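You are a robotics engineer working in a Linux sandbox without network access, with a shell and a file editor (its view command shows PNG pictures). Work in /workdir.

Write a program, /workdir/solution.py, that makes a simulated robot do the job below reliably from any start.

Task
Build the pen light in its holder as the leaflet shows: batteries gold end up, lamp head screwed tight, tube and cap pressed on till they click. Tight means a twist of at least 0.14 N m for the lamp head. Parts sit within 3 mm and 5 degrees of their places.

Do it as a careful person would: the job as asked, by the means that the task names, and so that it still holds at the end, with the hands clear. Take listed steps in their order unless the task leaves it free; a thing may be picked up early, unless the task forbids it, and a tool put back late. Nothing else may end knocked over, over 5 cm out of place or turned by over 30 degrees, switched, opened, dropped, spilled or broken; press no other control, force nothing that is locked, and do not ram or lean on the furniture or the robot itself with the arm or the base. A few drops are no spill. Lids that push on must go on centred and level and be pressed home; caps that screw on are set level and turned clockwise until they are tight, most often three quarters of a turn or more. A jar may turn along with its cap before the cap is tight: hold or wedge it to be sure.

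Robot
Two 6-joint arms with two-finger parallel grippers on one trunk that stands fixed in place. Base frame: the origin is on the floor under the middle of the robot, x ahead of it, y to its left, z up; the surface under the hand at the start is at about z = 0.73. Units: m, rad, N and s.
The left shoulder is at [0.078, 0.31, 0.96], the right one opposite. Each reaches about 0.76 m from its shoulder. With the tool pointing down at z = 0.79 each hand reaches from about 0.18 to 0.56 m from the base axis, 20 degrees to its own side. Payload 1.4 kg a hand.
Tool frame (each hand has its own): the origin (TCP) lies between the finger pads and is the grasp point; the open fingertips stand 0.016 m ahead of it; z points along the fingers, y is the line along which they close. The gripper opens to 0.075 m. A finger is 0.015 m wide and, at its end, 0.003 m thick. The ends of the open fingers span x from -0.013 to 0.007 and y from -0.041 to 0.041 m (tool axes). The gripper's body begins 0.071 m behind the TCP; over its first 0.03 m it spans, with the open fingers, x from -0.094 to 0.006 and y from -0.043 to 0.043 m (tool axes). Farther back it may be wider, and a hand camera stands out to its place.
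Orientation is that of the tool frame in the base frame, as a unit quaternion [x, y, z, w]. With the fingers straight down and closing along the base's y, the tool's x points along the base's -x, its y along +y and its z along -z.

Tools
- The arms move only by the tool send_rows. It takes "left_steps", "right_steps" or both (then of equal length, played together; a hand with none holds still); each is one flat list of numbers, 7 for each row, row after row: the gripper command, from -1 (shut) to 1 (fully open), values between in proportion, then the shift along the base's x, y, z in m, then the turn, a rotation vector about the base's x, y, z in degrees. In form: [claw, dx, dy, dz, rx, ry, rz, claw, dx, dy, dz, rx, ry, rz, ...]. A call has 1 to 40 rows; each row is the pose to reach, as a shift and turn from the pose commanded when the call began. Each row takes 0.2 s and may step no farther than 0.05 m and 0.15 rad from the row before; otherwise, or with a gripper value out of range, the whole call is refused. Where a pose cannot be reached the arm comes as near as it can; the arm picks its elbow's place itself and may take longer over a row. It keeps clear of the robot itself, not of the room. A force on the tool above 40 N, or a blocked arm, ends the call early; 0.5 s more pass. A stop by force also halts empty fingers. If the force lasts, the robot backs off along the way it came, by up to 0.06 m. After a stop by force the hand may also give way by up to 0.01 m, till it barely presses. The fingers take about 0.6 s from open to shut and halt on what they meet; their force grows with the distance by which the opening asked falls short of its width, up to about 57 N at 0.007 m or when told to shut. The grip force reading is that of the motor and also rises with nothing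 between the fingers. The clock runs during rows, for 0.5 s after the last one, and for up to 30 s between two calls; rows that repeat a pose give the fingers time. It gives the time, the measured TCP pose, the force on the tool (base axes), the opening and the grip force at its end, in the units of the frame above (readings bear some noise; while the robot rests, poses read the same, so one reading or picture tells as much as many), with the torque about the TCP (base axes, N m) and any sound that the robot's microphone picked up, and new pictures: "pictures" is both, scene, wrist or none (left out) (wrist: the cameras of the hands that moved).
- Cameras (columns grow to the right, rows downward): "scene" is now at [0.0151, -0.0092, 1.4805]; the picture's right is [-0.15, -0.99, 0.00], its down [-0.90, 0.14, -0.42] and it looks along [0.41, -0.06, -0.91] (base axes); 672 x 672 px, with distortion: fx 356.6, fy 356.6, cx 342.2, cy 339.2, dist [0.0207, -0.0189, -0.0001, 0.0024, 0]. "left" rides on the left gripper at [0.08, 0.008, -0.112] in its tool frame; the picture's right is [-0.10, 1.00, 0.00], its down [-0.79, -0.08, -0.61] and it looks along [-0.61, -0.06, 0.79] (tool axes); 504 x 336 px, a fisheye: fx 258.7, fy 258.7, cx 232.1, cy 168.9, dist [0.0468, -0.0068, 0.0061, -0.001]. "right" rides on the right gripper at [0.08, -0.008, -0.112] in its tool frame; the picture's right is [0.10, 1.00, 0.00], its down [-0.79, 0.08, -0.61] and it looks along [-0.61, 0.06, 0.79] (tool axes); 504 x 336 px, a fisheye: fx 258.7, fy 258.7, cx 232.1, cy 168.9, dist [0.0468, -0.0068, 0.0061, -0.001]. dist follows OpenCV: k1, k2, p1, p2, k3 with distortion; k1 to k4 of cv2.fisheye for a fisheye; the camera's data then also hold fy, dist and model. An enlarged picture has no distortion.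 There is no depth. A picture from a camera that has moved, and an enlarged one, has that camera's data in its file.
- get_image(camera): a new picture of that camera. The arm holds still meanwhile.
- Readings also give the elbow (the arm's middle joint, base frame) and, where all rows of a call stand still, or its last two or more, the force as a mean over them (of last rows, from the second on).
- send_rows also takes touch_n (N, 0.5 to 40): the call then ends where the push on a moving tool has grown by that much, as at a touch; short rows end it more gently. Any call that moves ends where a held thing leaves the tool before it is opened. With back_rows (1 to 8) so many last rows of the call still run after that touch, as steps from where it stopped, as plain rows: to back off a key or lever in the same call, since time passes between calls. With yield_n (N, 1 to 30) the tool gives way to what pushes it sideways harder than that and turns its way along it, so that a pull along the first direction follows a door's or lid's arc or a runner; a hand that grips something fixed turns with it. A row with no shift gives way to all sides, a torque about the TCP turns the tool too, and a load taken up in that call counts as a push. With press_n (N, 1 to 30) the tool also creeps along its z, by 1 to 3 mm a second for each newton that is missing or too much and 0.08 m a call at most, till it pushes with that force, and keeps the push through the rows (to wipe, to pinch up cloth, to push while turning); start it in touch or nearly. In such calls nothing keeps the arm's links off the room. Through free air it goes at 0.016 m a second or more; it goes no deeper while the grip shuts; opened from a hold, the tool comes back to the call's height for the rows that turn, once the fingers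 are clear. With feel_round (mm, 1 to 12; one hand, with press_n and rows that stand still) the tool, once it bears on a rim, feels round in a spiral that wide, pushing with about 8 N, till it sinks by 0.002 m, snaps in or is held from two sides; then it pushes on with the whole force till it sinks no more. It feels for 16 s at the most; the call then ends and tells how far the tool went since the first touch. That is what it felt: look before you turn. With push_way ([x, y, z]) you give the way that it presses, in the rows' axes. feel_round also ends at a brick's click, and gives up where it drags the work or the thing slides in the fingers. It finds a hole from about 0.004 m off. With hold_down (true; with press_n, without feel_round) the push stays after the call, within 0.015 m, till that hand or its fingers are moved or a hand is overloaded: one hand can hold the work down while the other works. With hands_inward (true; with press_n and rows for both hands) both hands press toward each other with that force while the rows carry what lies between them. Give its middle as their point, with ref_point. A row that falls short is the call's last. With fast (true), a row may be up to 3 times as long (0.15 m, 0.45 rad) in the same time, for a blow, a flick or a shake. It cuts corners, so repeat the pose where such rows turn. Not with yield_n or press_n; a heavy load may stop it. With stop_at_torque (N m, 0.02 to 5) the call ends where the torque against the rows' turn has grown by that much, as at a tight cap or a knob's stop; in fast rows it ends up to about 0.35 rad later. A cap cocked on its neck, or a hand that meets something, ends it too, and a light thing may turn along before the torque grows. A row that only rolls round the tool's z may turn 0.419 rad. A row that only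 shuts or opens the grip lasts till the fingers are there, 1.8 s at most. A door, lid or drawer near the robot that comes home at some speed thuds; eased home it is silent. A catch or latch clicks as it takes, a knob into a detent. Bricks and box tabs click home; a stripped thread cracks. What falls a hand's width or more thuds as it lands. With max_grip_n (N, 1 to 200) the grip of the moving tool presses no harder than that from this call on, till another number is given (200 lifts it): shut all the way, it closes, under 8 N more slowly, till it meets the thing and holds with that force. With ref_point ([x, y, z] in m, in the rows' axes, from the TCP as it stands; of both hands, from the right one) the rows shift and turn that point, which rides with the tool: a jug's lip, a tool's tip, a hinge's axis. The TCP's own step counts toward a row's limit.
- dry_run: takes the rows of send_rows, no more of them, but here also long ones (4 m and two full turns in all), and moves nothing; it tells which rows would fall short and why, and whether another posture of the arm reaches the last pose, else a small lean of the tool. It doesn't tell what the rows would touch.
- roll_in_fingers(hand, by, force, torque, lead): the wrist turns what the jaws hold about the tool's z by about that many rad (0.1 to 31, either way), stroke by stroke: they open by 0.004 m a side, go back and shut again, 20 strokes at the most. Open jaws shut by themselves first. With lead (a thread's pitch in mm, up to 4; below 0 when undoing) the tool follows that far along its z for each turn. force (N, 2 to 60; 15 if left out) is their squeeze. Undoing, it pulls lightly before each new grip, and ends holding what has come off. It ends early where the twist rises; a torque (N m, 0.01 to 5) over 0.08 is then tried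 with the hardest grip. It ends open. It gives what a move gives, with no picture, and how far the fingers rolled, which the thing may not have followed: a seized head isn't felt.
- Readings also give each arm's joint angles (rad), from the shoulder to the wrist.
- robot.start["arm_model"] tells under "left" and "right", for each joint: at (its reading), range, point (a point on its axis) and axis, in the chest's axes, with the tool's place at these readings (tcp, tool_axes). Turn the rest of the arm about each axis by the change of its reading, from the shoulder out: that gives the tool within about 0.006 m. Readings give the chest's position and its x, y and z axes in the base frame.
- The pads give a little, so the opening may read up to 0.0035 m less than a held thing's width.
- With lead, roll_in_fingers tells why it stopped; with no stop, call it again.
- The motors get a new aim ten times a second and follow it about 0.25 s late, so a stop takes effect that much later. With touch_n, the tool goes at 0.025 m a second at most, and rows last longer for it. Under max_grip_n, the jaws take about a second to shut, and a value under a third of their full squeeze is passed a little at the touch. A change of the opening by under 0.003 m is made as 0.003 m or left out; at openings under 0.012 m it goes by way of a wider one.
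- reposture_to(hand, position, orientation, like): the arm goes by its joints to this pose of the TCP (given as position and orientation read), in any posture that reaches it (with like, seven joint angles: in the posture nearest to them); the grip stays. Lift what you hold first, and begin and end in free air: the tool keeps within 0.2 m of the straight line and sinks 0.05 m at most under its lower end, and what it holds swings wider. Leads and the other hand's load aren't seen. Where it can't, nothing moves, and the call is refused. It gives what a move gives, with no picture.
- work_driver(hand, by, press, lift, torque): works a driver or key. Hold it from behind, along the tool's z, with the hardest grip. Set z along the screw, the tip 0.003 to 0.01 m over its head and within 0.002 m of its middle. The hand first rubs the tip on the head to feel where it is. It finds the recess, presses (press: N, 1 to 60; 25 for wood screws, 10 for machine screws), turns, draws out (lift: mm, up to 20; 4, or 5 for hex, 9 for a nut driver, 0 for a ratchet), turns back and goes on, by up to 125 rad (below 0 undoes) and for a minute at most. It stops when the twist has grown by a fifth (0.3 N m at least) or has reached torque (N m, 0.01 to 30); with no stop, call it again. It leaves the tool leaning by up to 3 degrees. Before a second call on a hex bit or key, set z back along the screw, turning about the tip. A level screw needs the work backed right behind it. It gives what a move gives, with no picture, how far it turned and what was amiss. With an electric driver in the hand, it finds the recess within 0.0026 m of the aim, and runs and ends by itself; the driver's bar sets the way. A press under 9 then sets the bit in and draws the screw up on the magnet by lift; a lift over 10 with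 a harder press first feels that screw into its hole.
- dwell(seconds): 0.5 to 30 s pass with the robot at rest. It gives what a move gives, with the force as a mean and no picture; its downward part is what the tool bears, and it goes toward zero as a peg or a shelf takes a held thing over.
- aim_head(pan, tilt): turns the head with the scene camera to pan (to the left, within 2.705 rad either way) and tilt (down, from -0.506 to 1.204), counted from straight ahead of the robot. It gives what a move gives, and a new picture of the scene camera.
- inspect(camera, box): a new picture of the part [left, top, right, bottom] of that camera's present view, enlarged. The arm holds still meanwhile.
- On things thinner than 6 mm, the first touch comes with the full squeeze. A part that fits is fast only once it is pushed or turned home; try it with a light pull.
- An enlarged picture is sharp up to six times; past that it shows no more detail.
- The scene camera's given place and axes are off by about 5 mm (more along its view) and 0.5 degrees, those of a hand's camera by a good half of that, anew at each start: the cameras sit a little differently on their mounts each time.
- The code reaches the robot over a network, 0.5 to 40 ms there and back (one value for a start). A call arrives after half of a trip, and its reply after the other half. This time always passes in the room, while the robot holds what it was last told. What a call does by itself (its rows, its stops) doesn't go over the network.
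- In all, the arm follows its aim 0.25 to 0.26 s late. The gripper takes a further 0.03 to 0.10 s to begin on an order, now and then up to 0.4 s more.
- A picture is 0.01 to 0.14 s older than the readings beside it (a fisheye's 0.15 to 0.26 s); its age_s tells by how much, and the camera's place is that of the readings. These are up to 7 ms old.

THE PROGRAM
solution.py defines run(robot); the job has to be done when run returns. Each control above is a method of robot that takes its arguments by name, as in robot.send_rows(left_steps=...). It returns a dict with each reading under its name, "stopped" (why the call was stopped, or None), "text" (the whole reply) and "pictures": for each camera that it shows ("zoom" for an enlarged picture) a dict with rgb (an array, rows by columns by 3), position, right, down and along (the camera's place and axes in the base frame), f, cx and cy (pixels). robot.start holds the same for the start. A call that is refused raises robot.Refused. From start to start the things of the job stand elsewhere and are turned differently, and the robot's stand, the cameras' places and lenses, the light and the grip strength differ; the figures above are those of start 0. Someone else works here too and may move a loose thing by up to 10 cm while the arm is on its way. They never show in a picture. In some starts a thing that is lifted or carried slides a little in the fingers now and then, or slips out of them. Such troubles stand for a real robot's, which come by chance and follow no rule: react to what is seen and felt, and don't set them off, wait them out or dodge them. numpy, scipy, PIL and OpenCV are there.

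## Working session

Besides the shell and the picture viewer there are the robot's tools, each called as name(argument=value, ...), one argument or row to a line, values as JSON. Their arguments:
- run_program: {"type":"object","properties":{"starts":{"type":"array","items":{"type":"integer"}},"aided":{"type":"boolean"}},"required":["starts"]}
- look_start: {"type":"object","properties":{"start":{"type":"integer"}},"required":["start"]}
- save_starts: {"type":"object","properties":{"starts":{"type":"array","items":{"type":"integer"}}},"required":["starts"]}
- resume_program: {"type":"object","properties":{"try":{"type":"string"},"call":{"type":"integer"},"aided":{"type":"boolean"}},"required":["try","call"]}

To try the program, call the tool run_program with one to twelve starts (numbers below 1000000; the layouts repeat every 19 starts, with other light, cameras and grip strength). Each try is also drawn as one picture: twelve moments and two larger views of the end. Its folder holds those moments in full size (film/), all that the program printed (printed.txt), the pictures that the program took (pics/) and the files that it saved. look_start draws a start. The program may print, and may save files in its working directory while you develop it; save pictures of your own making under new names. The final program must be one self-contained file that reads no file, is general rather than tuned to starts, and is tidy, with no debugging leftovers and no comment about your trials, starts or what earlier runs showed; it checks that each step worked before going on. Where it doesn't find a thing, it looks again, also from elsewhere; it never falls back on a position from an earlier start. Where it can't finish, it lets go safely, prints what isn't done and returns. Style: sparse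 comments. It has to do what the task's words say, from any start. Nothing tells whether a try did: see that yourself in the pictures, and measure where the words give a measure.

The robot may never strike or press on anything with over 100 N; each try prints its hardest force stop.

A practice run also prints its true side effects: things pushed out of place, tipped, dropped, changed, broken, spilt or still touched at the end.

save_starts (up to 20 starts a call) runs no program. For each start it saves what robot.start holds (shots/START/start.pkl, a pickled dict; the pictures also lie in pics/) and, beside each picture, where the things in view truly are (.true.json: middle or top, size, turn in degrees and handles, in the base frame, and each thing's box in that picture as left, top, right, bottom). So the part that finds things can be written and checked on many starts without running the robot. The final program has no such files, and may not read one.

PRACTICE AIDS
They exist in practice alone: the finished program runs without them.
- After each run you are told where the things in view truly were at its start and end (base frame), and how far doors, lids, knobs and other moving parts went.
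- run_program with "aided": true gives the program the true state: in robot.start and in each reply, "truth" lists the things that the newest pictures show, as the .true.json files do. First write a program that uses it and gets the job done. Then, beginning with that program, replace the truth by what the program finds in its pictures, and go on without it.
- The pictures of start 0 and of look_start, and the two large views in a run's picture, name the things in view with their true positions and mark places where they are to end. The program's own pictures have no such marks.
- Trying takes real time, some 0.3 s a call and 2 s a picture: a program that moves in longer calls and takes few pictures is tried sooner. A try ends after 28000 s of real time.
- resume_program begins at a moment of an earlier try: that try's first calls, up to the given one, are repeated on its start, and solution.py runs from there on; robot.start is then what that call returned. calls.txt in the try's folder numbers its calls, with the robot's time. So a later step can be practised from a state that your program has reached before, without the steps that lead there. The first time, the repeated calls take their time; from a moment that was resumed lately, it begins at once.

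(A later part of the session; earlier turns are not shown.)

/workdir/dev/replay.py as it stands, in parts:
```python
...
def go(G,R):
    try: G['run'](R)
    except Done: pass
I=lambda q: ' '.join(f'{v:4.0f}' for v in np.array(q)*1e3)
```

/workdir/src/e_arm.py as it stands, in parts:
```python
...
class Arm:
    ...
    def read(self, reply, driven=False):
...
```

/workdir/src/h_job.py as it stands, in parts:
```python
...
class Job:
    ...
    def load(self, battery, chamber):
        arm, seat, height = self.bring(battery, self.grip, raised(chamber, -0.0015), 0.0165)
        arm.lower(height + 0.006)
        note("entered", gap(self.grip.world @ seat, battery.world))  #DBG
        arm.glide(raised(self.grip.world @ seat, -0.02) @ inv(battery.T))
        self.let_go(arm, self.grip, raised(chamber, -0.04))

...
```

```bash
cd /workdir && cat dev/hooks.py dev/build.py dev/ed.py dev/mock.py dev/replay.py; cat dev/l dev/m; ls runs | tail -5; dev/l 1 | cut -c1-170 | head -150
```

```text
# ======== development hooks
import time as _time, traceback as _tb, pickle as _pk
from PIL import Image as _Image
_S = dict(n=0, t=0, truth={}, job=None, said=set())
def _fmt(x):
    if isinstance(x, np.ndarray):
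        k = np.array([1e3] * 3 + [57.3] * 3)[:len(x)]
        return "[" + " ".join(f"{v:.1f}" for v in x * k) + "]"
    if isinstance(x, float) and abs(x) < 0.099 and x: return f"{x * 1e3:.1f}mm"
    if isinstance(x, float): return f"{x:.2f}"
    return str(x)
def note(*a): print(f"{_S['t']:.0f}s", *map(_fmt, a))
def mrad(q): return str(np.round(np.array(q) * 1e3).astype(int).tolist())
def _overlay(view, bodies, occ):
    im = np.clip(view.rgb, 0, 255).astype(np.uint8).copy()
    for b in bodies:
        o = Outline(view, b, occ)
        if not len(o): continue
        off, cl = o.offsets(1.5)
        for u, f, c in zip(o.pixels, off, cl):
            cv2.circle(im, tuple(np.round(u * 8).astype(int).tolist()), 9, (0, 255, 0) if abs(f) < 1.5 and c > .15 else (255, 0, 0), -1, cv2.LINE_AA, 3)
    return im[::-1, ::-1] if view.camera.world[2, 1] > 0 else im
_confirm = Scene.confirm
def _c(self, view, *groups, **k):
    b = groups[-1][0]; before = inv(view.camera.world) @ b.world; snap = {'n': 0}
    def shot():
        snap['im'] = _overlay(view, sum(groups, []), self.things + self.hands); snap['t'] = [self.tally(view, g) for g in groups]
        snap['d'] = view.camera.world[:3, :3] @ gap(before, inv(view.camera.world) @ b.world)[:3]
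    def match(v, *g):
        f = Scene.match(self, v, *g); shot(); snap['n'] += 1
        return f
    self.match = match
    try: ok = _confirm(self, view, *groups, **k)
    finally: del self.match
    if ok: shot()
    _S['n'] += 1; a = groups[0][0]
    _Image.fromarray(snap['im']).save(f"v{_S['n']:03}.jpg", quality=88)
    note(f"   v{_S['n']} {view.camera.name[0]} {a.kind.name[-4:] if hasattr(a, 'kind') else ''}", *[f"{a / n:.2f}/{n}" for a, n in snap['t']], snap['d'], '*' * (snap['n'] - 1), "" if ok else "REJECTED")
    return ok
Scene.confirm = _c
class _Robot:
    def __init__(s, r): s.r = r; s.start = r.start; s.Refused = r.Refused; _pk.dump(dict(r.start), open('replies.pkl', 'wb'))
    def __getattr__(s, name):
        def call(**k):
            r = getattr(s.r, name)(**k); _S['t'] = r.get('time', _S['t'])
            _pk.dump((name, k, {**r, 'pictures': {c: {**p, 'rgb': None} for c, p in r.get('pictures', {}).items()}}), open('replies.pkl', 'ab'))
            if r.get('truth'): _S['truth'] = r['truth']
            if name not in ('inspect', 'aim_head', 'get_image'):
                ex = [l for l in r['text'].split('\n') if l and not l.startswith(('left_', 'left joints', 'right_', 'right joints', 'chest', 'head', 'time'))]
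                ex = [l for l in ex if l not in _S.setdefault('said', set()) or 'ound' in l or 'stop' in l]; _S['said'].update(ex)
                if ex: note('TEXT', ' | '.join(ex)[:300])
            return r
        return call
_run = run
def run(robot):
    t = _time.process_time()
    try: _run(_Robot(robot))
    except Exception: print(_tb.format_exc()[-900:])
    note('cpu', int(_time.process_time() - t))
import glob,sys,re
s=''.join(open(f).read() for f in sorted(glob.glob('/workdir/src/*.py')))
if 'final' in sys.argv: s=''.join(l for l in s.splitlines(True) if '#DBG' not in l)
else:
    s+=open('/workdir/dev/hooks.py').read()
    s=s.replace('''def note(*a): print(f"{_S['t']:.0f}s", *map(_fmt, a))''','''def note(*a): print(f"{_S['t']:.0f}s", *map(_fmt, a), file=open('log.txt', 'a'))''')
    for f in sys.argv[1:]: s+=open(f).read()
compile(s,'s','exec'); open('/workdir/solution.py','w').write(s); print(len(s.splitlines()),'lines')
def sub(f,a,b,n=1):
    f=f if '/' in f else next(iter(__import__('glob').glob(f'/workdir/src/{f}_*.py')))
    s=open(f).read(); assert a in s,(f,a); assert n==0 or s.count(a)==n,(f,a,s.count(a)); open(f,'w').write(s.replace(a,b))
def between(f,a,b,new):
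    f=f if '/' in f else next(iter(__import__('glob').glob(f'/workdir/src/{f}_*.py')))
    s=open(f).read(); i=s.index(a); j=s.index(b,i+1) if b else len(s); open(f,'w').write(s[:i]+new+s[j:])
# runs the built solution.py on a kinematic stand-in, to catch plain errors
import os,sys
exec(open('/workdir/dev/off.py').read().split("if __name__")[0])
class Mock(Off):
    class Refused(Exception): pass
    def __init__(s,n):
        Off.__init__(s,n); s.r={k:v for k,v in s.start.items() if k!='pictures'}; s.r.update(stopped=None,text=''); s.T={}
        for side in SIDES:
            j=s.r[side+'_joint angles']; m=1 if side=='right' else -1; s.T[side]=tool_pose(side,np.array([m*j[0],j[1],j[3],j[4],m*(np.pi/2-j[5]),m*j[6]]))
    def send_rows(s,**k):
        for side in SIDES:
            if side+'_steps' not in k: continue
            rows=np.reshape(k[side+'_steps'],(-1,7)); T0=P=s.T[side]; assert 0<len(rows)<=40
            for r in rows:
                T=moved(T0,np.r_[r[1:4],np.radians(r[4:])]); g=gap(P,T); P=T; assert norm(g[:3])<=.05 and norm(g[3:])<=.15 and abs(r[0])<=1,g
            s.T[side]=T; q=joints_for(side,T); m=1 if side=='right' else -1
            s.r[side+'_joint angles']=[m*q[0],q[1],0,q[2],q[3],np.pi/2-m*q[4],m*q[5]]; s.r[side+'_width']=max((r[0]+1)/2*.075,G['_S'].get('w',0)); s.r['time']+=.5+.2*len(rows); s.r[side+'_position']=T[:3,3]
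        return dict(s.r)
    def inspect(s,camera,box): return {**Off.inspect(s,camera,box),**s.r}
    def dwell(s,seconds): return dict(s.r)
os.chdir('/workdir'); m=Mock(int(sys.argv[1]) if len(sys.argv)>1 else 0); G={}
exec(compile(open('solution.py').read(),'/workdir/solution.py','exec'),G)
os.makedirs('tmp/mock',exist_ok=True); os.chdir('tmp/mock'); os.system('rm -f *')
G['FRICTION']*=0.02
c=G['Scene'].confirm; G['Scene'].confirm=lambda self,view,*g,**k: c(self,view,*g,**k) if view.camera.name=='scene' and m.r['time']<15 else True
if os.path.exists('/workdir/dev/mock_extra.py'): exec(open('/workdir/dev/mock_extra.py').read())
G['run'](m); os.system('tail -n 2 log.txt')
# replay.py RUN : G = the run's program, R = a robot that repeats its replies
import os,sys
exec(open('/workdir/dev/off.py').read().split("if __name__")[0])
class Done(BaseException): pass
class Replay:
    class Refused(Exception): pass
    def __init__(s,d,stop=10**9):
        s.d=d; f=open(d+'/replies.pkl','rb'); s.start=pickle.load(f); s.L=[]; s.i=0; s.stop=stop; s.z=sorted(glob.glob(d+'/pics/*zoom.png'),key=lambda f:int(os.path.basename(f).split('_')[0])); s.k=0
        try:
            while 1: s.L.append(pickle.load(f))
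        except EOFError: pass
    def __getattr__(s,name):
        def call(**k):
            if s.i>=min(len(s.L),s.stop) or s.L[s.i][0]!=name: raise Done()
            r=s.L[s.i][2]; s.i+=1
            for c,p in r['pictures'].items():
                if c=='zoom': p['rgb']=load_pic(s.z[s.k])['rgb']; s.k+=1
                else: p['rgb']=load_pic(sorted(glob.glob(s.d+f'/pics/*{c}.png'))[1])['rgb']
            return r
        return call
def load(n,own=True):
    d=sorted(glob.glob(f'/workdir/runs/*_start{n}'))[-1] if '_' not in str(n) else f'/workdir/runs/{n}'
    G={}; f=(d if own else '/workdir')+'/solution.py'; exec(compile(open(f).read(),f,'exec'),G)
    os.makedirs('/workdir/tmp/rep',exist_ok=True); os.chdir('/workdir/tmp/rep'); os.system('rm -f /workdir/tmp/rep/*')
    return G,Replay(d)
def go(G,R):
    try: G['run'](R)
    except Done: pass
I=lambda q: ' '.join(f'{v:4.0f}' for v in np.array(q)*1e3)
#!/bin/bash
cat $(ls -d /workdir/runs/*_start$1 | tail -1)/log.txt
#!/bin/bash
# m START n n n ... : montage of overlays of the newest run of that start
d=$(ls -d /workdir/runs/*_start$1 | tail -1); shift; f=""
for n in "$@"; do case $n in *:*) f="$f $(ls -d /workdir/runs/*_start${n%:*} | tail -1)/v$(printf %03d ${n#*:}).jpg";; *) f="$f $d/v$(printf %03d $n).jpg";; esac; done
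c=$#; [ $c -gt 4 ] && c=$(( ($#+1)/2 )); [ $c -gt 4 ] && c=4
python3 /workdir/dev/mont.py /workdir/tmp/a.png $c ${W:-420} $f
020_start0
021_start1
021_start3
022_start1
022_start6
1s    v1 l  0.94/144 [-1.1 1.5 2.4]  
6s    v2 r  0.92/146 [1.4 0.4 4.3]  
10s    v3 s iner 0.95/196 [4.2 -2.9 -4.2]  
10s    v4 s  0.93/293 [-2.2 1.1 -1.0]  
10s    v5 s  0.96/356 [-8.3 -4.3 0.2]  
10s    v6 s head 0.96/209 [-0.8 -0.3 0.6]  
10s    v7 s tube 0.92/327 [2.8 -4.8 -0.4]  
10s    v8 s  cap 0.98/64 [0.7 0.1 -0.2]  
10s    v9 l iner 0.92/1240 [-22.0 -30.0 -3.6]  
10s    v10 r iner 0.83/1127 [-3.3 4.0 -12.0] * 
10s PLAN battery left 0.3mm 35
24s    v11 l tery 0.98/303 [2.5 8.7 -4.5]  
28s    v12 l tery 0.91/78 [2.8 1.4 0.3]  
28s   miss [3.0 -0.2] above 5.4mm lean 0.50
32s   miss [1.3 -0.5] above 6.1mm lean 1.00
36s   miss [1.1 -0.3] above 6.2mm lean 1.00
40s   miss [0.8 -0.1] above 6.4mm lean 1.20
44s grasp error [0.7 -0.0 -0.3 -0.0 0.4 -0.1]
46s width 9.2mm
49s    v13 l tery 1.00/73 [1.0 -0.8 -0.5]  
49s in hand [-2.2 -0.0 0.9 0.1 -1.5 -0.1]
52s    v14 l tery 1.00/74 0.95/177 [-0.4 3.9 2.8]  
52s    v15 r tery 0.96/53 0.98/229 [0.8 0.8 -0.5] * 
57s    v16 l tery 0.98/46 0.95/182 [0.2 -1.8 0.7] * 
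57s    v17 r tery 0.65/23 0.95/214 [0.2 0.1 -0.1] * 
57s   miss [1.1 -0.9] above -3.0mm lean 3.70
62s   miss [0.1 -0.3] above -2.4mm lean 3.40
62s    v18 l tery 0.98/48 0.94/179 [-0.2 0.1 -0.0]  
62s    v19 r tery 0.96/26 0.95/213 [0.1 -0.1 0.1] * 
62s   miss [-1.2 -0.5] above -2.4mm lean 0.30
66s   miss [-0.7 0.2] above -2.4mm lean 0.10
70s   miss [-0.6 0.4] above -2.4mm lean 0.10
74s   miss [-0.2 0.2] above -2.6mm lean 0.00
74s    v20 l tery 0.93/45 0.95/183 [1.1 -0.1 0.9] * 
74s    v21 r tery 0.58/24 0.95/214 [-0.1 0.1 -0.0] * 
74s   miss [1.3 -0.2] above -3.5mm lean 4.30
79s   miss [-0.1 0.6] above -2.7mm lean 3.90
84s   miss [0.8 -0.1] above -3.3mm lean 4.20
88s   miss [0.2 0.2] above -2.9mm lean 4.10
88s    v22 l tery 1.00/46 0.96/181 [-0.1 0.3 0.0]  
88s    v23 r tery 0.96/24 0.96/213 [0.2 0.1 -0.0] * 
88s   miss [-1.0 0.4] above -2.9mm lean 0.30
92s   miss [-0.4 -0.0] above -3.2mm lean 0.40
101s entered [-3.8 2.5 -14.3 0.9 1.5 -0.7]
104s left at [5.7 0.3 -27.7] [0.5 -0.2]
115s    v24 l tery 0.81/26 0.97/123 [1.3 -0.7 2.2] * 
115s    v25 r tery 0.77/26 0.95/126 [-0.4 0.5 -0.1] * 
115s seen at [7.6 0.0 -41.1] [0.2 0.1]
115s PLAN battery right 0.2mm 30
126s    v26 r tery 0.98/265 [-5.4 2.9 1.8]  
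129s    v27 r tery 0.97/78 [1.3 0.0 0.5]  
129s   miss [1.5 1.7] above 5.6mm lean 0.50
133s   miss [0.3 0.4] above 6.4mm lean 1.10
139s grasp error [0.2 0.3 -0.5 -0.3 0.3 0.1]
141s width 9.5mm
144s    v28 r tery 0.99/75 [0.8 1.2 -0.8]  
144s in hand [-1.4 0.2 1.1 -0.0 -1.3 0.0]
147s    v29 r tery 0.99/75 0.92/178 [-0.8 -0.9 -0.9]  
147s    v30 l tery 0.89/53 0.98/221 [0.1 -0.2 -0.6]  
155s    v31 r tery 0.97/75 0.93/186 [0.5 -0.4 0.3]  
155s    v32 l tery 0.96/52 0.97/215 [0.1 -0.1 -0.2]  
155s   miss [0.7 0.7] above 6.8mm lean 0.40
160s   miss [0.0 0.3] above 7.1mm lean 0.50
160s    v33 r tery 0.97/75 0.92/184 [0.0 -0.1 0.1]  
160s    v34 l tery 0.96/53 0.97/217 [0.1 -0.1 -0.1]  
160s   miss [0.1 0.3] above 7.0mm lean 0.40
164s entered [-2.0 -1.5 -8.3 -0.8 1.0 -0.2]
167s left at [-4.9 6.8 -23.7] [0.3 0.1]
179s    v35 l tery 0.54/28 0.97/118 [0.0 -0.7 -0.5] * REJECTED
179s    v36 r tery 0.54/24 0.39/110 [7.7 -6.8 -0.8] * REJECTED
179s seen at [-3.7 6.5 -40.0] [0.0 0.0]
179s PLAN battery right 0.2mm 30
189s    v37 r tery 0.98/174 [-2.0 -1.5 1.3]  
192s    v38 r tery 0.99/78 [0.5 1.1 1.3]  
192s   miss [1.2 0.0] above 7.0mm lean 0.90
197s   miss [0.4 -0.7] above 7.4mm lean 1.20
200s grasp error [1.2 0.3 3.3 0.0 0.1 -0.1]
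203s width 9.5mm
205s    v39 r tery 0.94/70 [0.6 0.9 -1.4]  
205s in hand [-4.5 0.1 -2.0 0.0 -1.8 -0.0]
209s    v40 r tery 0.97/70 0.93/174 [-0.1 -0.6 -2.0]  
209s    v41 l tery 0.96/48 0.99/214 [-0.2 -0.1 -0.2]  
219s    v42 r tery 0.91/70 0.98/208 [0.7 -1.4 0.1]  
219s    v43 l tery 0.97/36 0.97/199 [0.0 -0.1 -0.0]  
219s   miss [0.5 -1.3] above 3.8mm lean 0.20
223s   miss [1.1 -0.2] above 3.5mm lean 0.10
227s   miss [0.2 0.2] above 3.7mm lean 0.40
227s    v44 r tery 0.91/70 0.99/209 [-0.2 -0.1 0.1]  
227s    v45 l tery 0.97/36 0.96/199 [0.0 -0.1 -0.0]  
227s   miss [-0.0 0.2] above 3.8mm lean 0.30
231s entered [-1.2 -1.0 -5.4 -0.8 0.6 -0.3]
234s left at [-5.1 -4.1 -19.9] [0.1 -0.1]
246s    v46 l tery 0.75/24 0.97/107 [-0.2 -0.1 -0.2] * 
246s    v47 r tery 0.68/25 0.92/106 [0.4 -0.7 -2.2] * 
246s seen at [-3.5 -6.8 -41.7] [0.7 -0.7]
246s PLAN lamp head left 0.94 45
254s    v48 l head 0.70/167 [-0.3 0.9 -1.4] * 
257s    v49 l head 0.60/149 [-1.0 -1.1 -2.7] * 
257s   miss [0.2 -1.2] above 8.9mm lean 0.70
262s   miss [0.2 -0.3] above 9.1mm lean 0.80
265s grasp error [0.4 -0.3 0.3 -0.2 -0.3 -0.7]
268s width 36.7mm
270s    v50 l head 0.62/99 [3.5 -1.3 0.5] * 
270s in hand [-4.8 -0.1 1.9 -0.1 1.3 0.1]
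274s    v51 l head 0.73/105 0.93/164 [0.3 -0.6 0.1] * 
274s    v52 r head 0.84/56 0.94/193 [0.3 0.1 -0.2] * 
282s    v53 l head 0.70/107 0.90/193 [-2.7 2.1 -1.3] * 
282s    v54 r head 0.74/70 0.92/185 [-0.0 0.1 -0.2] * 
282s   miss [0.0 0.9] above 6.7mm lean 3.90
288s   miss [0.7 0.4] above 6.2mm lean 4.10
292s   miss [1.1 -0.1] above 5.9mm lean 4.20
296s   miss [0.6 0.2] above 6.2mm lean 4.10
300s    v55 l head 0.64/106 0.92/193 [-0.9 0.1 0.8] * 
300s    v56 r head 0.81/74 0.91/189 [0.5 0.3 -0.5] * 
300s   miss [1.9 1.5] above 8.3mm lean 0.40
305s   miss [0.5 0.5] above 9.1mm lean 0.80
309s   miss [0.2 0.1] above 9.4mm lean 1.00
309s    v57 l head 0.70/105 0.89/190 [-2.7 -1.2 1.4] * 
309s    v58 r head 0.81/73 0.91/190 [0.0 0.0 -0.0] * 
309s   miss [-1.1 -1.3] above 8.8mm lean 1.10
314s   miss [-0.4 -1.1] above 8.3mm lean 1.00
318s   miss [-0.2 -0.8] above 8.2mm lean 0.90
322s   miss [-0.0 -0.3] above 8.0mm lean 0.80
322s    v59 l head 0.65/106 0.91/191 [-1.9 -0.2 1.4] * 
322s    v60 r head 0.76/70 0.91/186 [-0.0 0.2 -0.1] * 
322s   miss [0.1 -0.9] above 6.6mm lean 4.10
327s   miss [-0.5 0.4] above 7.0mm lean 3.90
331s   miss [-0.1 0.1] above 6.8mm lean 4.00
338s entered [0.6 -0.6 -1.6 1.0 4.6 1.2]
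340s down [2.0 -1.8 -1.1 0.3 -1.4 0.0]
347s stroke -59.31 [1.8 3.1 -7.2 1.1 -0.3 0.7] [-1.8, 0.92, -2.39, -0.14, -0.08, -0.0] [-0.04, -0.11, 0.11] 12.50
348s left at [1.9 -0.5 -8.6] [-1.5 0.5]
359s    v61 l head 0.80/158 0.96/54 [0.8 1.8 2.6] * 
359s    v62 r head 0.65/159 0.96/54 [0.1 0.0 0.3] * 
359s seen at [0.8 -0.4 -5.9] [-1.3 0.6]
368s    v63 r  0.76/276 [0.6 -0.1 -0.1] * 
372s    v64 r head 0.58/162 [-1.3 -0.1 0.6] * 
372s   miss [-0.3 -2.2] above 8.1mm lean 1.30
376s   miss [0.1 -0.1] above 7.2mm lean 1.30
383s grasp error [1.9 0.7 10.5 1.3 -0.3 -0.1]
394s stroke -89.59 [-3.2 1.5 -1.9 0.4 0.4 0.4] [8.61, 6.86, -0.98, -1.56, 2.26, -0.84] [0.15, -0.03, 0.13] 11.60
404s stroke 92.59 [1.3 -0.7 5.3 0.3 -0.3 -0.0] [0.13, 0.69, -1.37, -0.02, -0.05, -0.06] [-0.04, 0.01, -0.05] 0.00
406s    v65 r head 0.59/153 1.00/47 [-0.8 0.9 0.7] * 
406s head at [0.4 -0.4 -6.6] [-0.7 0.3]
417s stroke -89.57 [-1.8 2.2 -1.8 0.3 0.5 0.4] [-3.65, -2.89, -3.11, 0.55, -0.95, 0.26] [0.08, 0.02, 0.07] 11.50
427s stroke 93.17 [1.9 0.5 6.2 0.4 -0.7 0.1] [7.73, 3.56, -0.31, -0.93, 1.75, 0.61] [-0.03, -0.01, -0.05] 0.00
429s    v66 r head 0.47/150 0.87/47 [-0.4 2.6 -0.5] * REJECTED
429s head at [0.4 -0.4 -6.6] [-0.7 0.3]
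440s stroke -89.54 [-4.9 0.4 -3.7 -0.1 1.3 0.5] [-1.45, -1.52, -2.97, 0.28, -0.53, 0.13] [0.07, 0.02, 0.09] 7.00
450s stroke 92.91 [2.2 0.3 5.4 0.4 -0.6 -0.0] [3.39, 1.86, -0.76, -0.45, 0.76, 0.25] [-0.03, -0.04, -0.05] 0.10
```

```bash
cd /workdir && dev/l 1 | cut -c1-150 | awk 'NR>195' | grep -v "  miss" | head -70; echo ======; dev/l 6 | cut -c1-120 | grep -v "   v[0-9]" | head -60
```

```text
696s head at [0.2 -0.3 -13.0] [-0.7 0.4]
706s PLAN clear tube right 0.56 -55
716s    v79 r tube 0.94/309 [0.5 -2.0 -1.8]  
720s    v80 r tube 0.83/315 [0.0 0.0 -0.1] * 
729s grasp error [1.2 0.4 0.9 0.3 0.5 0.0]
732s width 33.2mm
734s    v81 r tube 0.79/292 [-0.5 -0.4 -0.1] * 
734s in hand [-1.7 -0.2 -0.7 0.0 0.3 0.1]
744s    v82 r tube 0.87/292 0.81/295 [-1.2 0.1 4.5] * 
744s    v83 l tube 0.80/20 0.86/163 [-0.2 -0.1 -2.3] * 
749s    v84 r tube 0.88/292 0.57/273 [1.6 -1.5 -0.8] * 
749s    v85 l tube 0.56/106 0.91/99 [0.8 -1.1 -0.6] * 
767s    v86 r tube 0.82/278 0.66/234 [-1.7 1.7 1.7] * 
767s    v87 l tube 0.25/20 0.80/60 [0.2 -0.1 -9.4] * REJECTED
785s    v88 r tube 0.88/292 0.48/216 [-0.3 -0.5 -3.7] * REJECTED
785s    v89 l tube 0.56/82 0.62/97 [-0.3 0.4 -7.7] * 
794s    v90 r tube 0.79/277 0.46/218 [-1.1 -1.5 -5.9] * REJECTED
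794s    v91 l tube 0.53/85 0.64/90 [0.5 -0.8 -2.7] * REJECTED
794s entered [-1.8 -1.5 -9.4 -0.8 3.9 -0.2]
798s pressed 4 [-2.5 -1.2 -11.7 -0.6 4.2 -0.2] [0.6, 0.7, 2.2]
799s pressed 8 [-4.6 0.4 -18.4 0.1 5.1 0.0] [-0.6, -2.2, 5.8]
801s pressed 12 [-4.6 0.7 -20.0 0.3 5.1 0.0] [1.0, 1.2, 11.9]
802s TEXT heard: snap
802s pressed 16 [-5.3 0.8 -22.1 0.4 5.4 0.1] [1.2, 1.3, 17.0]
803s pressed 20 [-6.7 -0.4 -24.5 0.1 5.8 0.1] [1.0, 1.3, 19.6]
805s left at [-2.2 -1.9 14.5] [2.6 3.3]
819s    v92 l tube 0.71/294 0.59/147 [-3.3 6.2 10.9] * 
819s    v93 r tube 0.52/290 0.68/149 [-2.9 -9.2 2.5] * REJECTED
819s seen at [-2.2 -1.0 21.0] [2.0 1.5]
819s PLAN pink liner right 0.94 45
826s    v94 r iner 0.89/165 [2.1 -1.3 -2.7]  
830s    v95 r iner 0.90/196 [-0.4 -0.8 0.2]  
833s grasp error [0.6 0.7 0.1 0.2 0.3 0.7]
836s width 27.5mm
838s    v96 r iner 0.93/168 [-1.3 0.1 -0.3]  
838s in hand [1.1 0.1 -0.7 -0.0 1.0 0.0]
843s    v97 r iner 0.90/169 0.96/28 [0.7 -2.8 3.4] * 
843s    v98 l iner 0.91/103 0.69/373 [1.4 -1.5 0.2] * 
852s    v99 r iner 0.93/168 0.75/110 [0.4 -1.3 -0.3] * 
852s    v100 l iner 0.87/128 0.74/354 [1.2 -1.6 -0.5] * 
869s    v101 r iner 0.91/169 0.74/105 [-0.8 -0.3 -0.2] * 
869s    v102 l iner 0.89/128 0.80/356 [1.0 -1.1 -0.2] * 
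874s    v103 r iner 0.92/169 0.75/106 [-0.5 -0.5 -0.2] * 
874s    v104 l iner 0.90/128 0.77/356 [0.7 -0.9 -0.1] * 
892s    v105 r iner 0.90/168 0.75/109 [0.3 0.0 0.1] * 
892s    v106 l iner 0.89/128 0.78/350 [0.5 -0.7 -0.1] * 
896s entered [-0.2 -0.3 -9.9 0.0 1.6 0.0]
900s left at [-0.5 2.2 32.5] [0.2 -1.2]
911s    v107 l iner 0.68/188 0.92/253 [0.4 -1.0 0.1] * 
911s    v108 r iner 0.73/183 0.67/251 [3.3 -3.8 0.6] * 
911s seen at [0.2 0.7 8.5] [0.3 0.4]
911s PLAN end cap right 2.00 40
920s    v109 r  cap 1.00/68 [-0.1 0.1 -1.0]  
924s    v110 r  cap 1.00/68 [0.6 -0.9 -0.4]  
934s grasp error [-0.3 -0.2 -0.5 0.5 0.9 0.8]
936s width 38.6mm
939s    v111 r  cap 1.00/55 [-0.2 0.1 0.4]  
939s in hand [0.6 0.1 -0.3 -0.6 0.3 0.5]
944s    v112 r  cap 0.98/55 0.63/172 [1.7 -2.0 1.1] * 
944s    v113 l  cap 0.98/57 0.94/221 [0.4 -0.2 0.1]  
948s    v114 r  cap 1.00/55 0.60/173 [0.6 -0.5 -0.8] * 
948s    v115 l  cap 0.95/58 0.93/220 [0.1 -0.4 -0.1]  
953s    v116 r  cap 0.98/55 0.59/170 [-0.2 -0.3 -0.6] * 
953s    v117 l  cap 0.97/58 0.93/220 [0.3 -0.2 0.1]  
970s    v118 r  cap 1.00/55 0.59/174 [0.4 0.1 0.1] * 
970s    v119 l  cap 0.95/58 0.95/220 [0.1 -0.4 -0.1]  
976s entered [-0.3 -0.3 -6.9 -0.9 0.4 0.2]
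979s pressed 4 [-4.1 -2.8 -8.7 -1.4 1.3 0.2] [1.4, 0.4, 3.0]
980s pressed 8 [-5.4 -3.6 -11.0 -1.7 1.7 0.2] [0.9, 0.7, 6.5]
982s left at [1.5 3.9 103.1] [-0.2 -1.8]
======
11s PLAN battery right 0.0mm 20
29s   miss [0.4 0.8] above 5.1mm lean 0.60
33s grasp error [0.6 1.1 0.8 -0.0 -0.4 0.2]
35s width 9.6mm
38s in hand [-3.0 0.0 -1.7 0.1 -1.5 -0.0]
51s   miss [1.6 0.3] above 6.7mm lean 0.50
56s   miss [0.8 0.2] above 6.8mm lean 0.70
60s   miss [-1.0 -0.6] above 7.1mm lean 1.10
64s   miss [-0.8 -0.5] above 7.0mm lean 1.00
68s   miss [-0.0 0.2] above 7.0mm lean 0.80
78s entered [-2.0 -1.0 -11.7 -0.4 1.0 0.1]
81s left at [7.6 -0.3 -24.2] [0.1 0.0]
92s seen at [7.6 -0.1 -41.2] [0.3 -0.3]
92s PLAN battery right 0.1mm 20
104s   miss [0.7 0.5] above 5.8mm lean 0.50
109s grasp error [-0.1 -0.2 -0.5 0.1 0.1 -0.4]
111s width 9.3mm
113s in hand [-3.8 -0.1 -2.6 0.1 -1.9 -0.0]
125s   miss [1.3 0.6] above 5.7mm lean 0.20
130s   miss [0.3 0.1] above 5.9mm lean 0.40
130s   miss [0.5 0.2] above 5.8mm lean 0.20
134s   miss [0.5 0.2] above 5.8mm lean 0.20
139s   miss [0.5 0.2] above 5.8mm lean 0.20
143s   miss [-0.2 -0.1] above 5.9mm lean 0.40
143s   miss [-0.1 -0.0] above 6.0mm lean 0.30
147s entered [-1.4 -0.6 -5.3 -0.4 0.9 -0.0]
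150s left at [-5.1 5.7 -21.9] [0.5 0.2]
161s seen at [-4.0 6.7 -41.6] [-0.8 0.5]
161s PLAN battery right 0.0mm 20
173s   miss [-0.8 -3.2] above 6.1mm lean 1.10
177s   miss [-0.3 -0.6] above 5.7mm lean 0.70
181s grasp error [0.1 -0.3 1.1 0.5 0.1 0.0]
183s width 9.6mm
186s in hand [0.2 0.2 -2.3 -0.3 -1.7 0.1]
201s   miss [0.2 0.9] above 4.0mm lean 0.60
206s   miss [0.3 0.7] above 4.0mm lean 0.60
210s   miss [0.8 0.9] above 3.9mm lean 0.70
214s   miss [-0.1 0.1] above 4.1mm lean 0.40
214s   miss [0.9 -0.8] above 4.2mm lean 0.10
219s   miss [0.1 -0.4] above 4.3mm lean 0.20
223s   miss [-0.0 -0.0] above 4.3mm lean 0.20
223s   miss [-0.1 -0.2] above 4.3mm lean 0.20
227s entered [-2.1 -0.7 -7.8 -0.6 1.1 0.2]
230s left at [-3.3 -6.8 -20.9] [0.4 -0.1]
241s seen at [-3.8 -6.5 -41.3] [-0.2 -0.1]
241s PLAN lamp head right 0.84 30
254s   miss [2.6 -0.8] above 13.3mm lean 1.10
259s   miss [0.6 -0.4] above 16.2mm lean 1.70
262s grasp error [1.2 -0.1 1.0 0.4 0.3 0.7]
264s width 37.2mm
267s in hand [-3.2 0.0 -1.9 0.0 -0.3 0.0]
283s   miss [-0.5 -0.5] above 4.5mm lean 1.40
288s   miss [-0.3 0.3] above 4.3mm lean 1.60
292s   miss [-0.2 0.0] above 4.3mm lean 1.50
292s   miss [-0.0 -0.3] above 4.1mm lean 1.10
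298s entered [-0.1 0.3 -0.3 -1.2 0.2 -0.2]
300s down [4.9 1.6 -1.6 1.0 -0.8 0.1]
306s stroke -59.41 [-3.3 2.7 -0.1 0.9 0.3 0.6] [-3.33, -3.02, -5.06, 0.54, -1.09, 0.3] [0.08, -0.05, 0.05] 13.00
307s left at [1.3 -0.5 0.3] [-1.5 -0.8]
318s seen at [0.5 -0.1 -5.4] [-1.2 -0.1]
```

```bash
cd /workdir && W=380 dev/m 1 14 16 18 20 51 53 55 59; ls shots/0; python3 -c "
import json
d=json.load(open('shots/0/pics/000_scene.true.json')) if __import__('os').path.exists('shots/0/pics/000_scene.true.json') else None
print(json.dumps(d)[:1500])"
```

```text
pics
start.pkl
{"time_s": 0.0, "things": [{"name": "slim battery", "centre": [0.447, 0.026, 0.757], "size": [0.01, 0.01, 0.044], "yaw": -97.0, "tilt": 0, "foot_top_z": [0.735, 0.779], "box": [298, 295, 304, 306]}, {"name": "slim battery", "centre": [0.443, -0.014, 0.757], "size": [0.01, 0.01, 0.044], "yaw": -97.0, "tilt": 0, "foot_top_z": [0.735, 0.779], "box": [315, 295, 321, 306]}, {"name": "slim battery", "centre": [0.438, -0.054, 0.757], "size": [0.01, 0.01, 0.044], "yaw": -97.0, "tilt": 0, "foot_top_z": [0.735, 0.779], "box": [333, 295, 338, 306]}, {"name": "pink liner", "centre": [0.33, -0.195, 0.78], "size": [0.028, 0.028, 0.1], "yaw": -147.0, "tilt": 0, "foot_top_z": [0.73, 0.83], "box": [396, 313, 417, 345]}, {"name": "lamp head", "centre": [0.513, 0.167, 0.748], "size": [0.038, 0.038, 0.036], "yaw": -172.0, "tilt": 0, "foot_top_z": [0.73, 0.766], "box": [231, 280, 249, 298]}, {"name": "clear tube", "centre": [0.607, 0.007, 0.747], "size": [0.034, 0.034, 0.112], "yaw": 142.0, "tilt": 90, "foot_top_z": [0.73, 0.764], "box": [280, 234, 325, 264]}, {"name": "end cap", "centre": [0.674, -0.224, 0.739], "size": [0.04, 0.04, 0.019], "yaw": -150.0, "tilt": 0, "foot_top_z": [0.73, 0.749], "box": [379, 213, 395, 226]}, {"name":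 "battery block", "centre": [0.443, -0.014, 0.739], "size": [0.13, 0.044, 0.018], "yaw": -97.0, "tilt": 0, "foot_top_z": [0.73, 0.748], "box": [291, 295, 347, 316]}, {"name": "pen light grip", "centre": [0.535, -0.15, 0.777], "size": [0.037, 0.037, 0.087], "yaw": -90.
```

View /workdir/tmp/a.png

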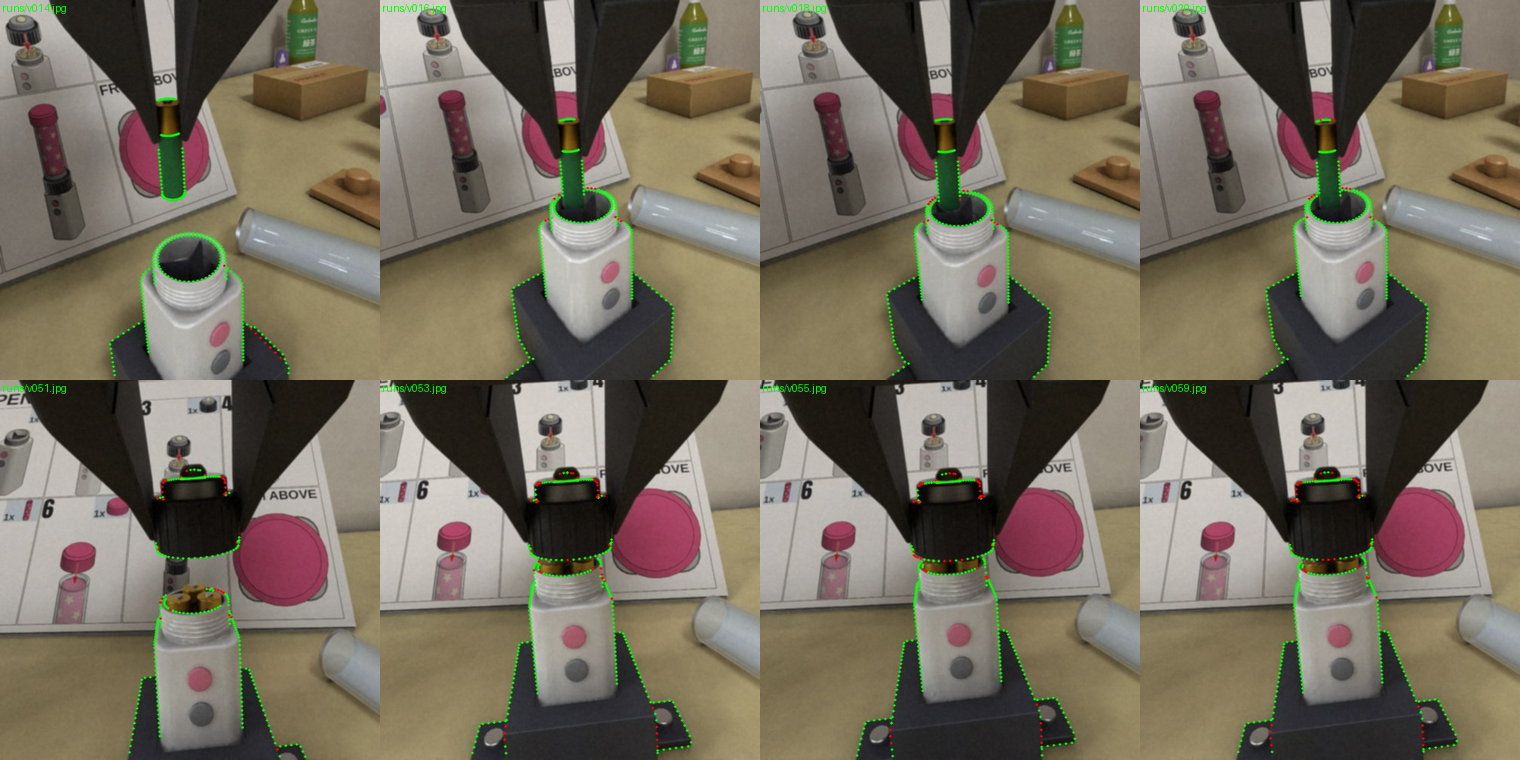

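```bash
cd /workdir && dev/l 6 | cut -c1-110 | awk '/PLAN clear/{f=1} f' | head -90
```

```text
661s PLAN clear tube right 14.3mm 75
669s    v75 r tube 0.91/298 [-2.4 2.4 1.5]  
672s    v76 r tube 0.92/272 [1.1 -1.3 -0.2]  
672s   miss [1.1 -0.3] above 6.0mm lean 1.60
677s   miss [0.5 -0.3] above 5.8mm lean 1.70
678s grasp error [0.5 -0.3 -0.1 -0.0 0.4 -0.4]
681s width 33.3mm
683s    v77 r tube 0.92/213 [-0.2 0.5 0.3]  
683s in hand [-0.3 0.1 -1.1 -0.0 0.6 0.2]
691s    v78 r tube 0.65/197 0.56/103 [-0.5 2.6 -4.7] * 
691s    v79 l tube 0.78/164 0.76/203 [0.0 1.0 -3.4] * 
698s    v80 r tube 0.63/205 0.70/122 [2.1 -0.0 -0.5] * 
698s    v81 l tube 0.85/218 0.71/201 [-0.7 1.0 0.1] * 
698s   miss [-0.9 -1.4] above 5.4mm lean 1.20
703s   miss [-0.1 -0.3] above 2.6mm lean 0.70
703s    v82 r tube 0.59/213 0.65/132 [1.1 0.2 0.5] * 
703s    v83 l tube 0.87/266 0.70/197 [-0.5 0.9 0.3] * 
703s   miss [0.2 -0.4] above 2.0mm lean 1.00
708s   miss [0.0 -0.1] above 2.0mm lean 1.00
708s    v84 r tube 0.58/214 0.71/132 [0.3 0.5 0.6] * 
708s    v85 l tube 0.85/265 0.69/194 [-0.4 0.6 0.3] * 
708s   miss [-0.1 0.2] above 1.7mm lean 1.10
714s entered [-0.8 -0.6 -5.3 0.9 0.4 -1.2]
717s pressed 4 [-2.2 -1.2 -7.9 0.7 0.9 -1.2] [-0.4, 0.5, 3.7]
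718s pressed 8 [-2.7 -1.4 -9.0 0.6 1.1 -1.2] [2.4, 1.3, 6.0]
720s pressed 12 [-4.3 -2.0 -12.0 0.4 1.6 -1.2] [2.5, 0.9, 8.9]
722s TEXT heard: snap
722s pressed 16 [-6.8 -3.1 -16.8 0.1 2.3 -1.2] [1.0, 0.2, 12.6]
724s left at [-0.9 -2.1 23.4] [0.6 -0.2]
738s    v86 l tube 0.82/303 0.76/145 [-0.2 0.2 0.1] * 
738s    v87 r tube 0.78/304 0.64/149 [-0.4 -2.6 -0.1] * 
738s seen at [-0.2 -0.6 23.4] [0.4 0.8]
738s PLAN pink liner right 27.3mm 30
746s    v88 r iner 0.94/196 [-0.4 1.4 -0.3]  
749s    v89 r iner 0.91/196 [0.3 1.7 0.5]  
749s   miss [0.3 -0.0] above 8.5mm lean 0.80
753s grasp error [0.9 0.2 2.3 0.4 -0.3 -2.3]
756s width 27.6mm
758s    v90 r iner 0.87/160 [-0.9 -0.1 -0.0]  
758s in hand [-4.5 0.1 -4.0 -0.1 -0.5 0.0]
763s    v91 r iner 0.87/161 0.92/186 [-0.2 0.7 -0.6]  
763s    v92 l iner 0.86/119 0.80/409 [0.2 -0.0 0.1] * 
770s    v93 r iner 0.83/161 0.83/315 [1.2 1.0 0.3] * 
770s    v94 l iner 0.87/122 0.76/408 [0.2 -0.0 -0.0] * 
770s   miss [2.4 1.2] above 4.5mm lean 0.20
775s   miss [-0.6 -0.1] above 0.1mm lean 0.20
779s   miss [1.2 0.6] above -5.9mm lean 0.80
783s   miss [-6.5 -2.6] above -0.3mm lean 1.00
787s    v95 r iner 0.84/160 0.84/308 [2.2 0.3 -0.4] * 
787s    v96 l iner 0.87/121 0.81/387 [2.8 -0.6 0.3] * 
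787s   miss [-5.3 0.4] above 0.1mm lean 5.10
792s   miss [1.5 1.8] above -4.0mm lean 3.50
797s   miss [-1.1 0.1] above 0.3mm lean 4.30
801s   miss [-1.0 -0.4] above 2.6mm lean 4.40
805s    v97 r iner 0.84/157 0.88/306 [4.4 -0.8 2.7] * 
805s    v98 l iner 0.88/116 0.77/408 [-2.3 0.3 -0.4] * 
805s   miss [-7.5 -3.7] above 12.0mm lean 6.10
810s   miss [2.3 -0.2] above 9.1mm lean 4.20
814s   miss [-0.9 -1.1] above 4.2mm lean 4.20
819s   miss [-0.5 -0.9] above 8.1mm lean 4.50
823s    v99 r iner 0.88/154 0.84/317 [-1.8 -0.9 -2.2] * 
823s    v100 l iner 0.87/118 0.81/407 [0.0 0.1 -0.1] * 
823s   miss [5.9 1.4] above 12.5mm lean 0.40
828s   miss [-2.6 -1.4] above 17.1mm lean 1.40
832s   miss [1.4 0.2] above 7.1mm lean 0.30
836s   miss [2.2 1.6] above 1.4mm lean 1.10
846s entered [8.9 2.7 -1.2 -0.2 -0.3 -0.3]
851s left at [59.7 1.7 104.0] [-13.7 -0.2]
852s TEXT heard: thud, thud
861s    v101 l iner 0.25/196 0.87/207 [-1.5 2.5 -2.6] * REJECTED
861s    v102 r iner 0.37/196 0.95/254 [-1.2 -2.8 -0.2] * REJECTED
861s seen at [0.0 0.0 9.0] [0.0 0.0]
861s PLAN end cap right 2.00 40
870s    v103 r  cap 1.00/68 [1.3 1.2 -0.7]  
873s    v104 r  cap 1.00/68 [0.0 1.4 -0.3]  
873s   miss [0.8 -0.7] above 6.9mm lean 0.90
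878s   miss [0.1 0.0] above 7.2mm lean 1.10
881s grasp error [-0.1 -0.0 -0.6 -0.1 0.1 -0.5]
884s width 38.4mm
886s    v105 r  cap 0.98/57 [-1.1 -0.4 -0.7]  
886s in hand [1.8 -0.1 0.1 0.1 0.2 -0.1]
891s    v106 r  cap 1.00/59 0.74/208 [0.2 1.2 1.0] * 
891s    v107 l  cap 1.00/58 0.80/338 [-0.3 0.0 -0.0] * 
900s    v108 r  cap 0.98/59 0.72/224 [0.9 -1.0 0.7] * 
900s    v109 l  cap 0.98/58 0.80/338 [-0.0 0.1 -0.0] * 
900s   miss [-1.1 -0.4] above 6.0mm lean 0.60
905s   miss [-1.1 -0.4] above 6.0mm lean 0.60
909s   miss [-1.1 -0.4] above 6.0mm lean 0.60
913s   miss [-1.1 -0.4] above 6.0mm lean 0.60
917s    v110 r  cap 0.98/59 0.72/224 [-0.5 -0.2 -0.3] * 
```

```bash
cd /workdir && cat > dev/an13.py <<'E'
exec(open('/workdir/dev/replay.py').read())
import sys
G,R=load(sys.argv[1]); A=G['Arm']; s0=A.settle
def s(self,goal,joints):
    q=self.q.copy(); sag=self.sag.copy(); fr=self.friction.copy(); s0(self,goal,joints)
    if G['_S']['t']>float(sys.argv[2]): print(f"{G['_S']['t']:.0f}",self.side[0],''.join(map(str,joints)).ljust(5),'want',I((goal-q)[3:5]),'| got',I(self.q-q),'| sag',I(sag[1:5]),'| fr',I(fr[1:5]),'| q',np.round(q[1:5],1))
A.settle=s; go(G,R)
E
python3 dev/an13.py 6 660
```

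```text
677 r 3     want   -3   -2 | got    0    0    0   -2    0    0 | sag   -0   -3   -0    3 | fr   21   19   14   18 | q [0.6 2.1 0.6 0.2]
696 r 02345 want   19  -53 | got   22    0  -30   19  -43    1 | sag   -1   -3   -1    3 | fr   20   19   14   18 | q [ 0.4  2.4 -1.   0.1]
703 r 34    want   15   -6 | got    0    0    0   12   -4    0 | sag   -1   -1   -1   -1 | fr   20   19   14   18 | q [ 0.5  2.3 -1.   0. ]
708 r 4     want   -0   -3 | got    0    0    0    0   -2    0 | sag   -1   -1    0   -2 | fr   20   19   14   18 | q [ 0.5  2.3 -1.   0. ]
768 r 02345 want   53   -0 | got    0   11  -80   63    0    0 | sag   -2    1    1   -1 | fr   18   18   15   18 | q [0.7 0.5 1.3 0. ]
775 r 3     want   -8    1 | got    0    7    7  -14    0    0 | sag   -2   -1   -3   -1 | fr   18   18   15   18 | q [0.8 0.4 1.3 0. ]
779 r 3     want    2    1 | got    0   14   -5    9    0    0 | sag   -2   -1   -1   -1 | fr   18   18   15   18 | q [0.8 0.5 1.3 0. ]
783 r 3     want   -4    0 | got    0    0  -14  -18    0    0 | sag   -2   -1   -4   -1 | fr   18   18   15   18 | q [0.8 0.4 1.3 0. ]
787 r 3     want   22    0 | got    0    0    0    9   -4    0 | sag   -2   -1   -0   -1 | fr   18   18   15   18 | q [0.8 0.4 1.3 0. ]
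792 r 34    want   15   10 | got    0    7   -5   25    5    0 | sag   -2   -1    4   -1 | fr   18   18   15   18 | q [ 0.8  0.4  1.3 -0. ]
797 r 34    want   -6    4 | got    0   -4   -6   -6    2    0 | sag   -2   -1   -0    1 | fr   18   18   15   18 | q [0.8 0.4 1.4 0. ]
801 r 34    want    3    2 | got    0    5  -19   11    2    0 | sag   -2   -1   -0    2 | fr   18   18   15   18 | q [0.8 0.4 1.4 0. ]
805 r 3     want    3   -0 | got    0  -15   19  -21    0    0 | sag   -2   -1   -3    2 | fr   18   18   15   18 | q [0.8 0.4 1.4 0. ]
810 r 34    want   26   -2 | got    0    0    0   33    2    0 | sag   -2   -1    1    2 | fr   18   18   15   18 | q [0.8 0.4 1.3 0. ]
814 r 34    want   -6   -4 | got    0    0   23  -23   -2    0 | sag   -2   -1   -2    0 | fr   18   18   15   18 | q [0.8 0.4 1.4 0. ]
819 r 34    want    4   -3 | got    0    0  -16   11    0    0 | sag   -2   -1    2   -0 | fr   18   18   15   18 | q [0.8 0.4 1.4 0. ]
823 r 34    want    2   -3 | got    0    8  -38   21   -2    0 | sag   -2   -1   -1   -2 | fr   18   18   15   18 | q [0.8 0.4 1.4 0. ]
828 r 34    want  -19   -4 | got    0    4  -17  -18   -3    0 | sag   -2   -1   -5   -2 | fr   18   18   15   18 | q [0.8 0.4 1.4 0. ]
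832 r 34    want    9   -1 | got    0    0   36   -7    0    0 | sag   -2   -1   -5   -2 | fr   18   18   15   18 | q [0.8 0.4 1.4 0. ]
836 r 34    want   -4   -1 | got    0    5   12   -3   -4    0 | sag   -2   -1   -1   -3 | fr   18   18   15   18 | q [0.8 0.4 1.4 0. ]
840 r 34    want   -8    3 | got    0    9  -21    3   -2    0 | sag   -2   -1   -2   -2 | fr   18   18   15   18 | q [ 0.8  0.4  1.4 -0. ]
878 r 34    want   -4   -5 | got    0    0    0   -3   -5    0 | sag   -2   -1   -5    1 | fr   18   17   16   19 | q [ 0.6  2.2 -0.4  0. ]
896 r 02345 want  -66   -9 | got    0    0   52  -60   -3   -6 | sag   -2   -1   -4    1 | fr   19   18   17   19 | q [ 0.4  1.4  0.5 -0. ]
905 r 3     want    5    0 | got    0    0    0    0    0    0 | sag   -2    3   -6   -1 | fr   19   18   17   19 | q [ 0.4  1.5  0.5 -0. ]
909 r 3     want    5    0 | got    0    0    0    0    0    0 | sag   -2    3   -4   -1 | fr   19   18   17   19 | q [ 0.4  1.5  0.5 -0. ]
913 r 3     want    5    0 | got    0    0    0    0    0    0 | sag   -2    3   -2   -1 | fr   19   18   17   19 | q [ 0.4  1.5  0.5 -0. ]
917 r 3     want    5    0 | got    0    0    0    4    0    0 | sag   -2    3   -0   -1 | fr   19   18   17   19 | q [ 0.4  1.5  0.5 -0. ]
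922 r 3     want    3    0 | got    0    0    0    3    0    0 | sag   -2    3    0   -1 | fr   19   18   17   19 | q [ 0.4  1.5  0.5 -0. ]
```

```bash
cd /workdir && W=500 dev/m 1 48 49 62 84 6:80 6:81 >/dev/null; python3 - <<'E'
from PIL import Image
im=Image.open('/workdir/tmp/a.png'); print(im.size)
E
```

```text
(1500, 1000)
```

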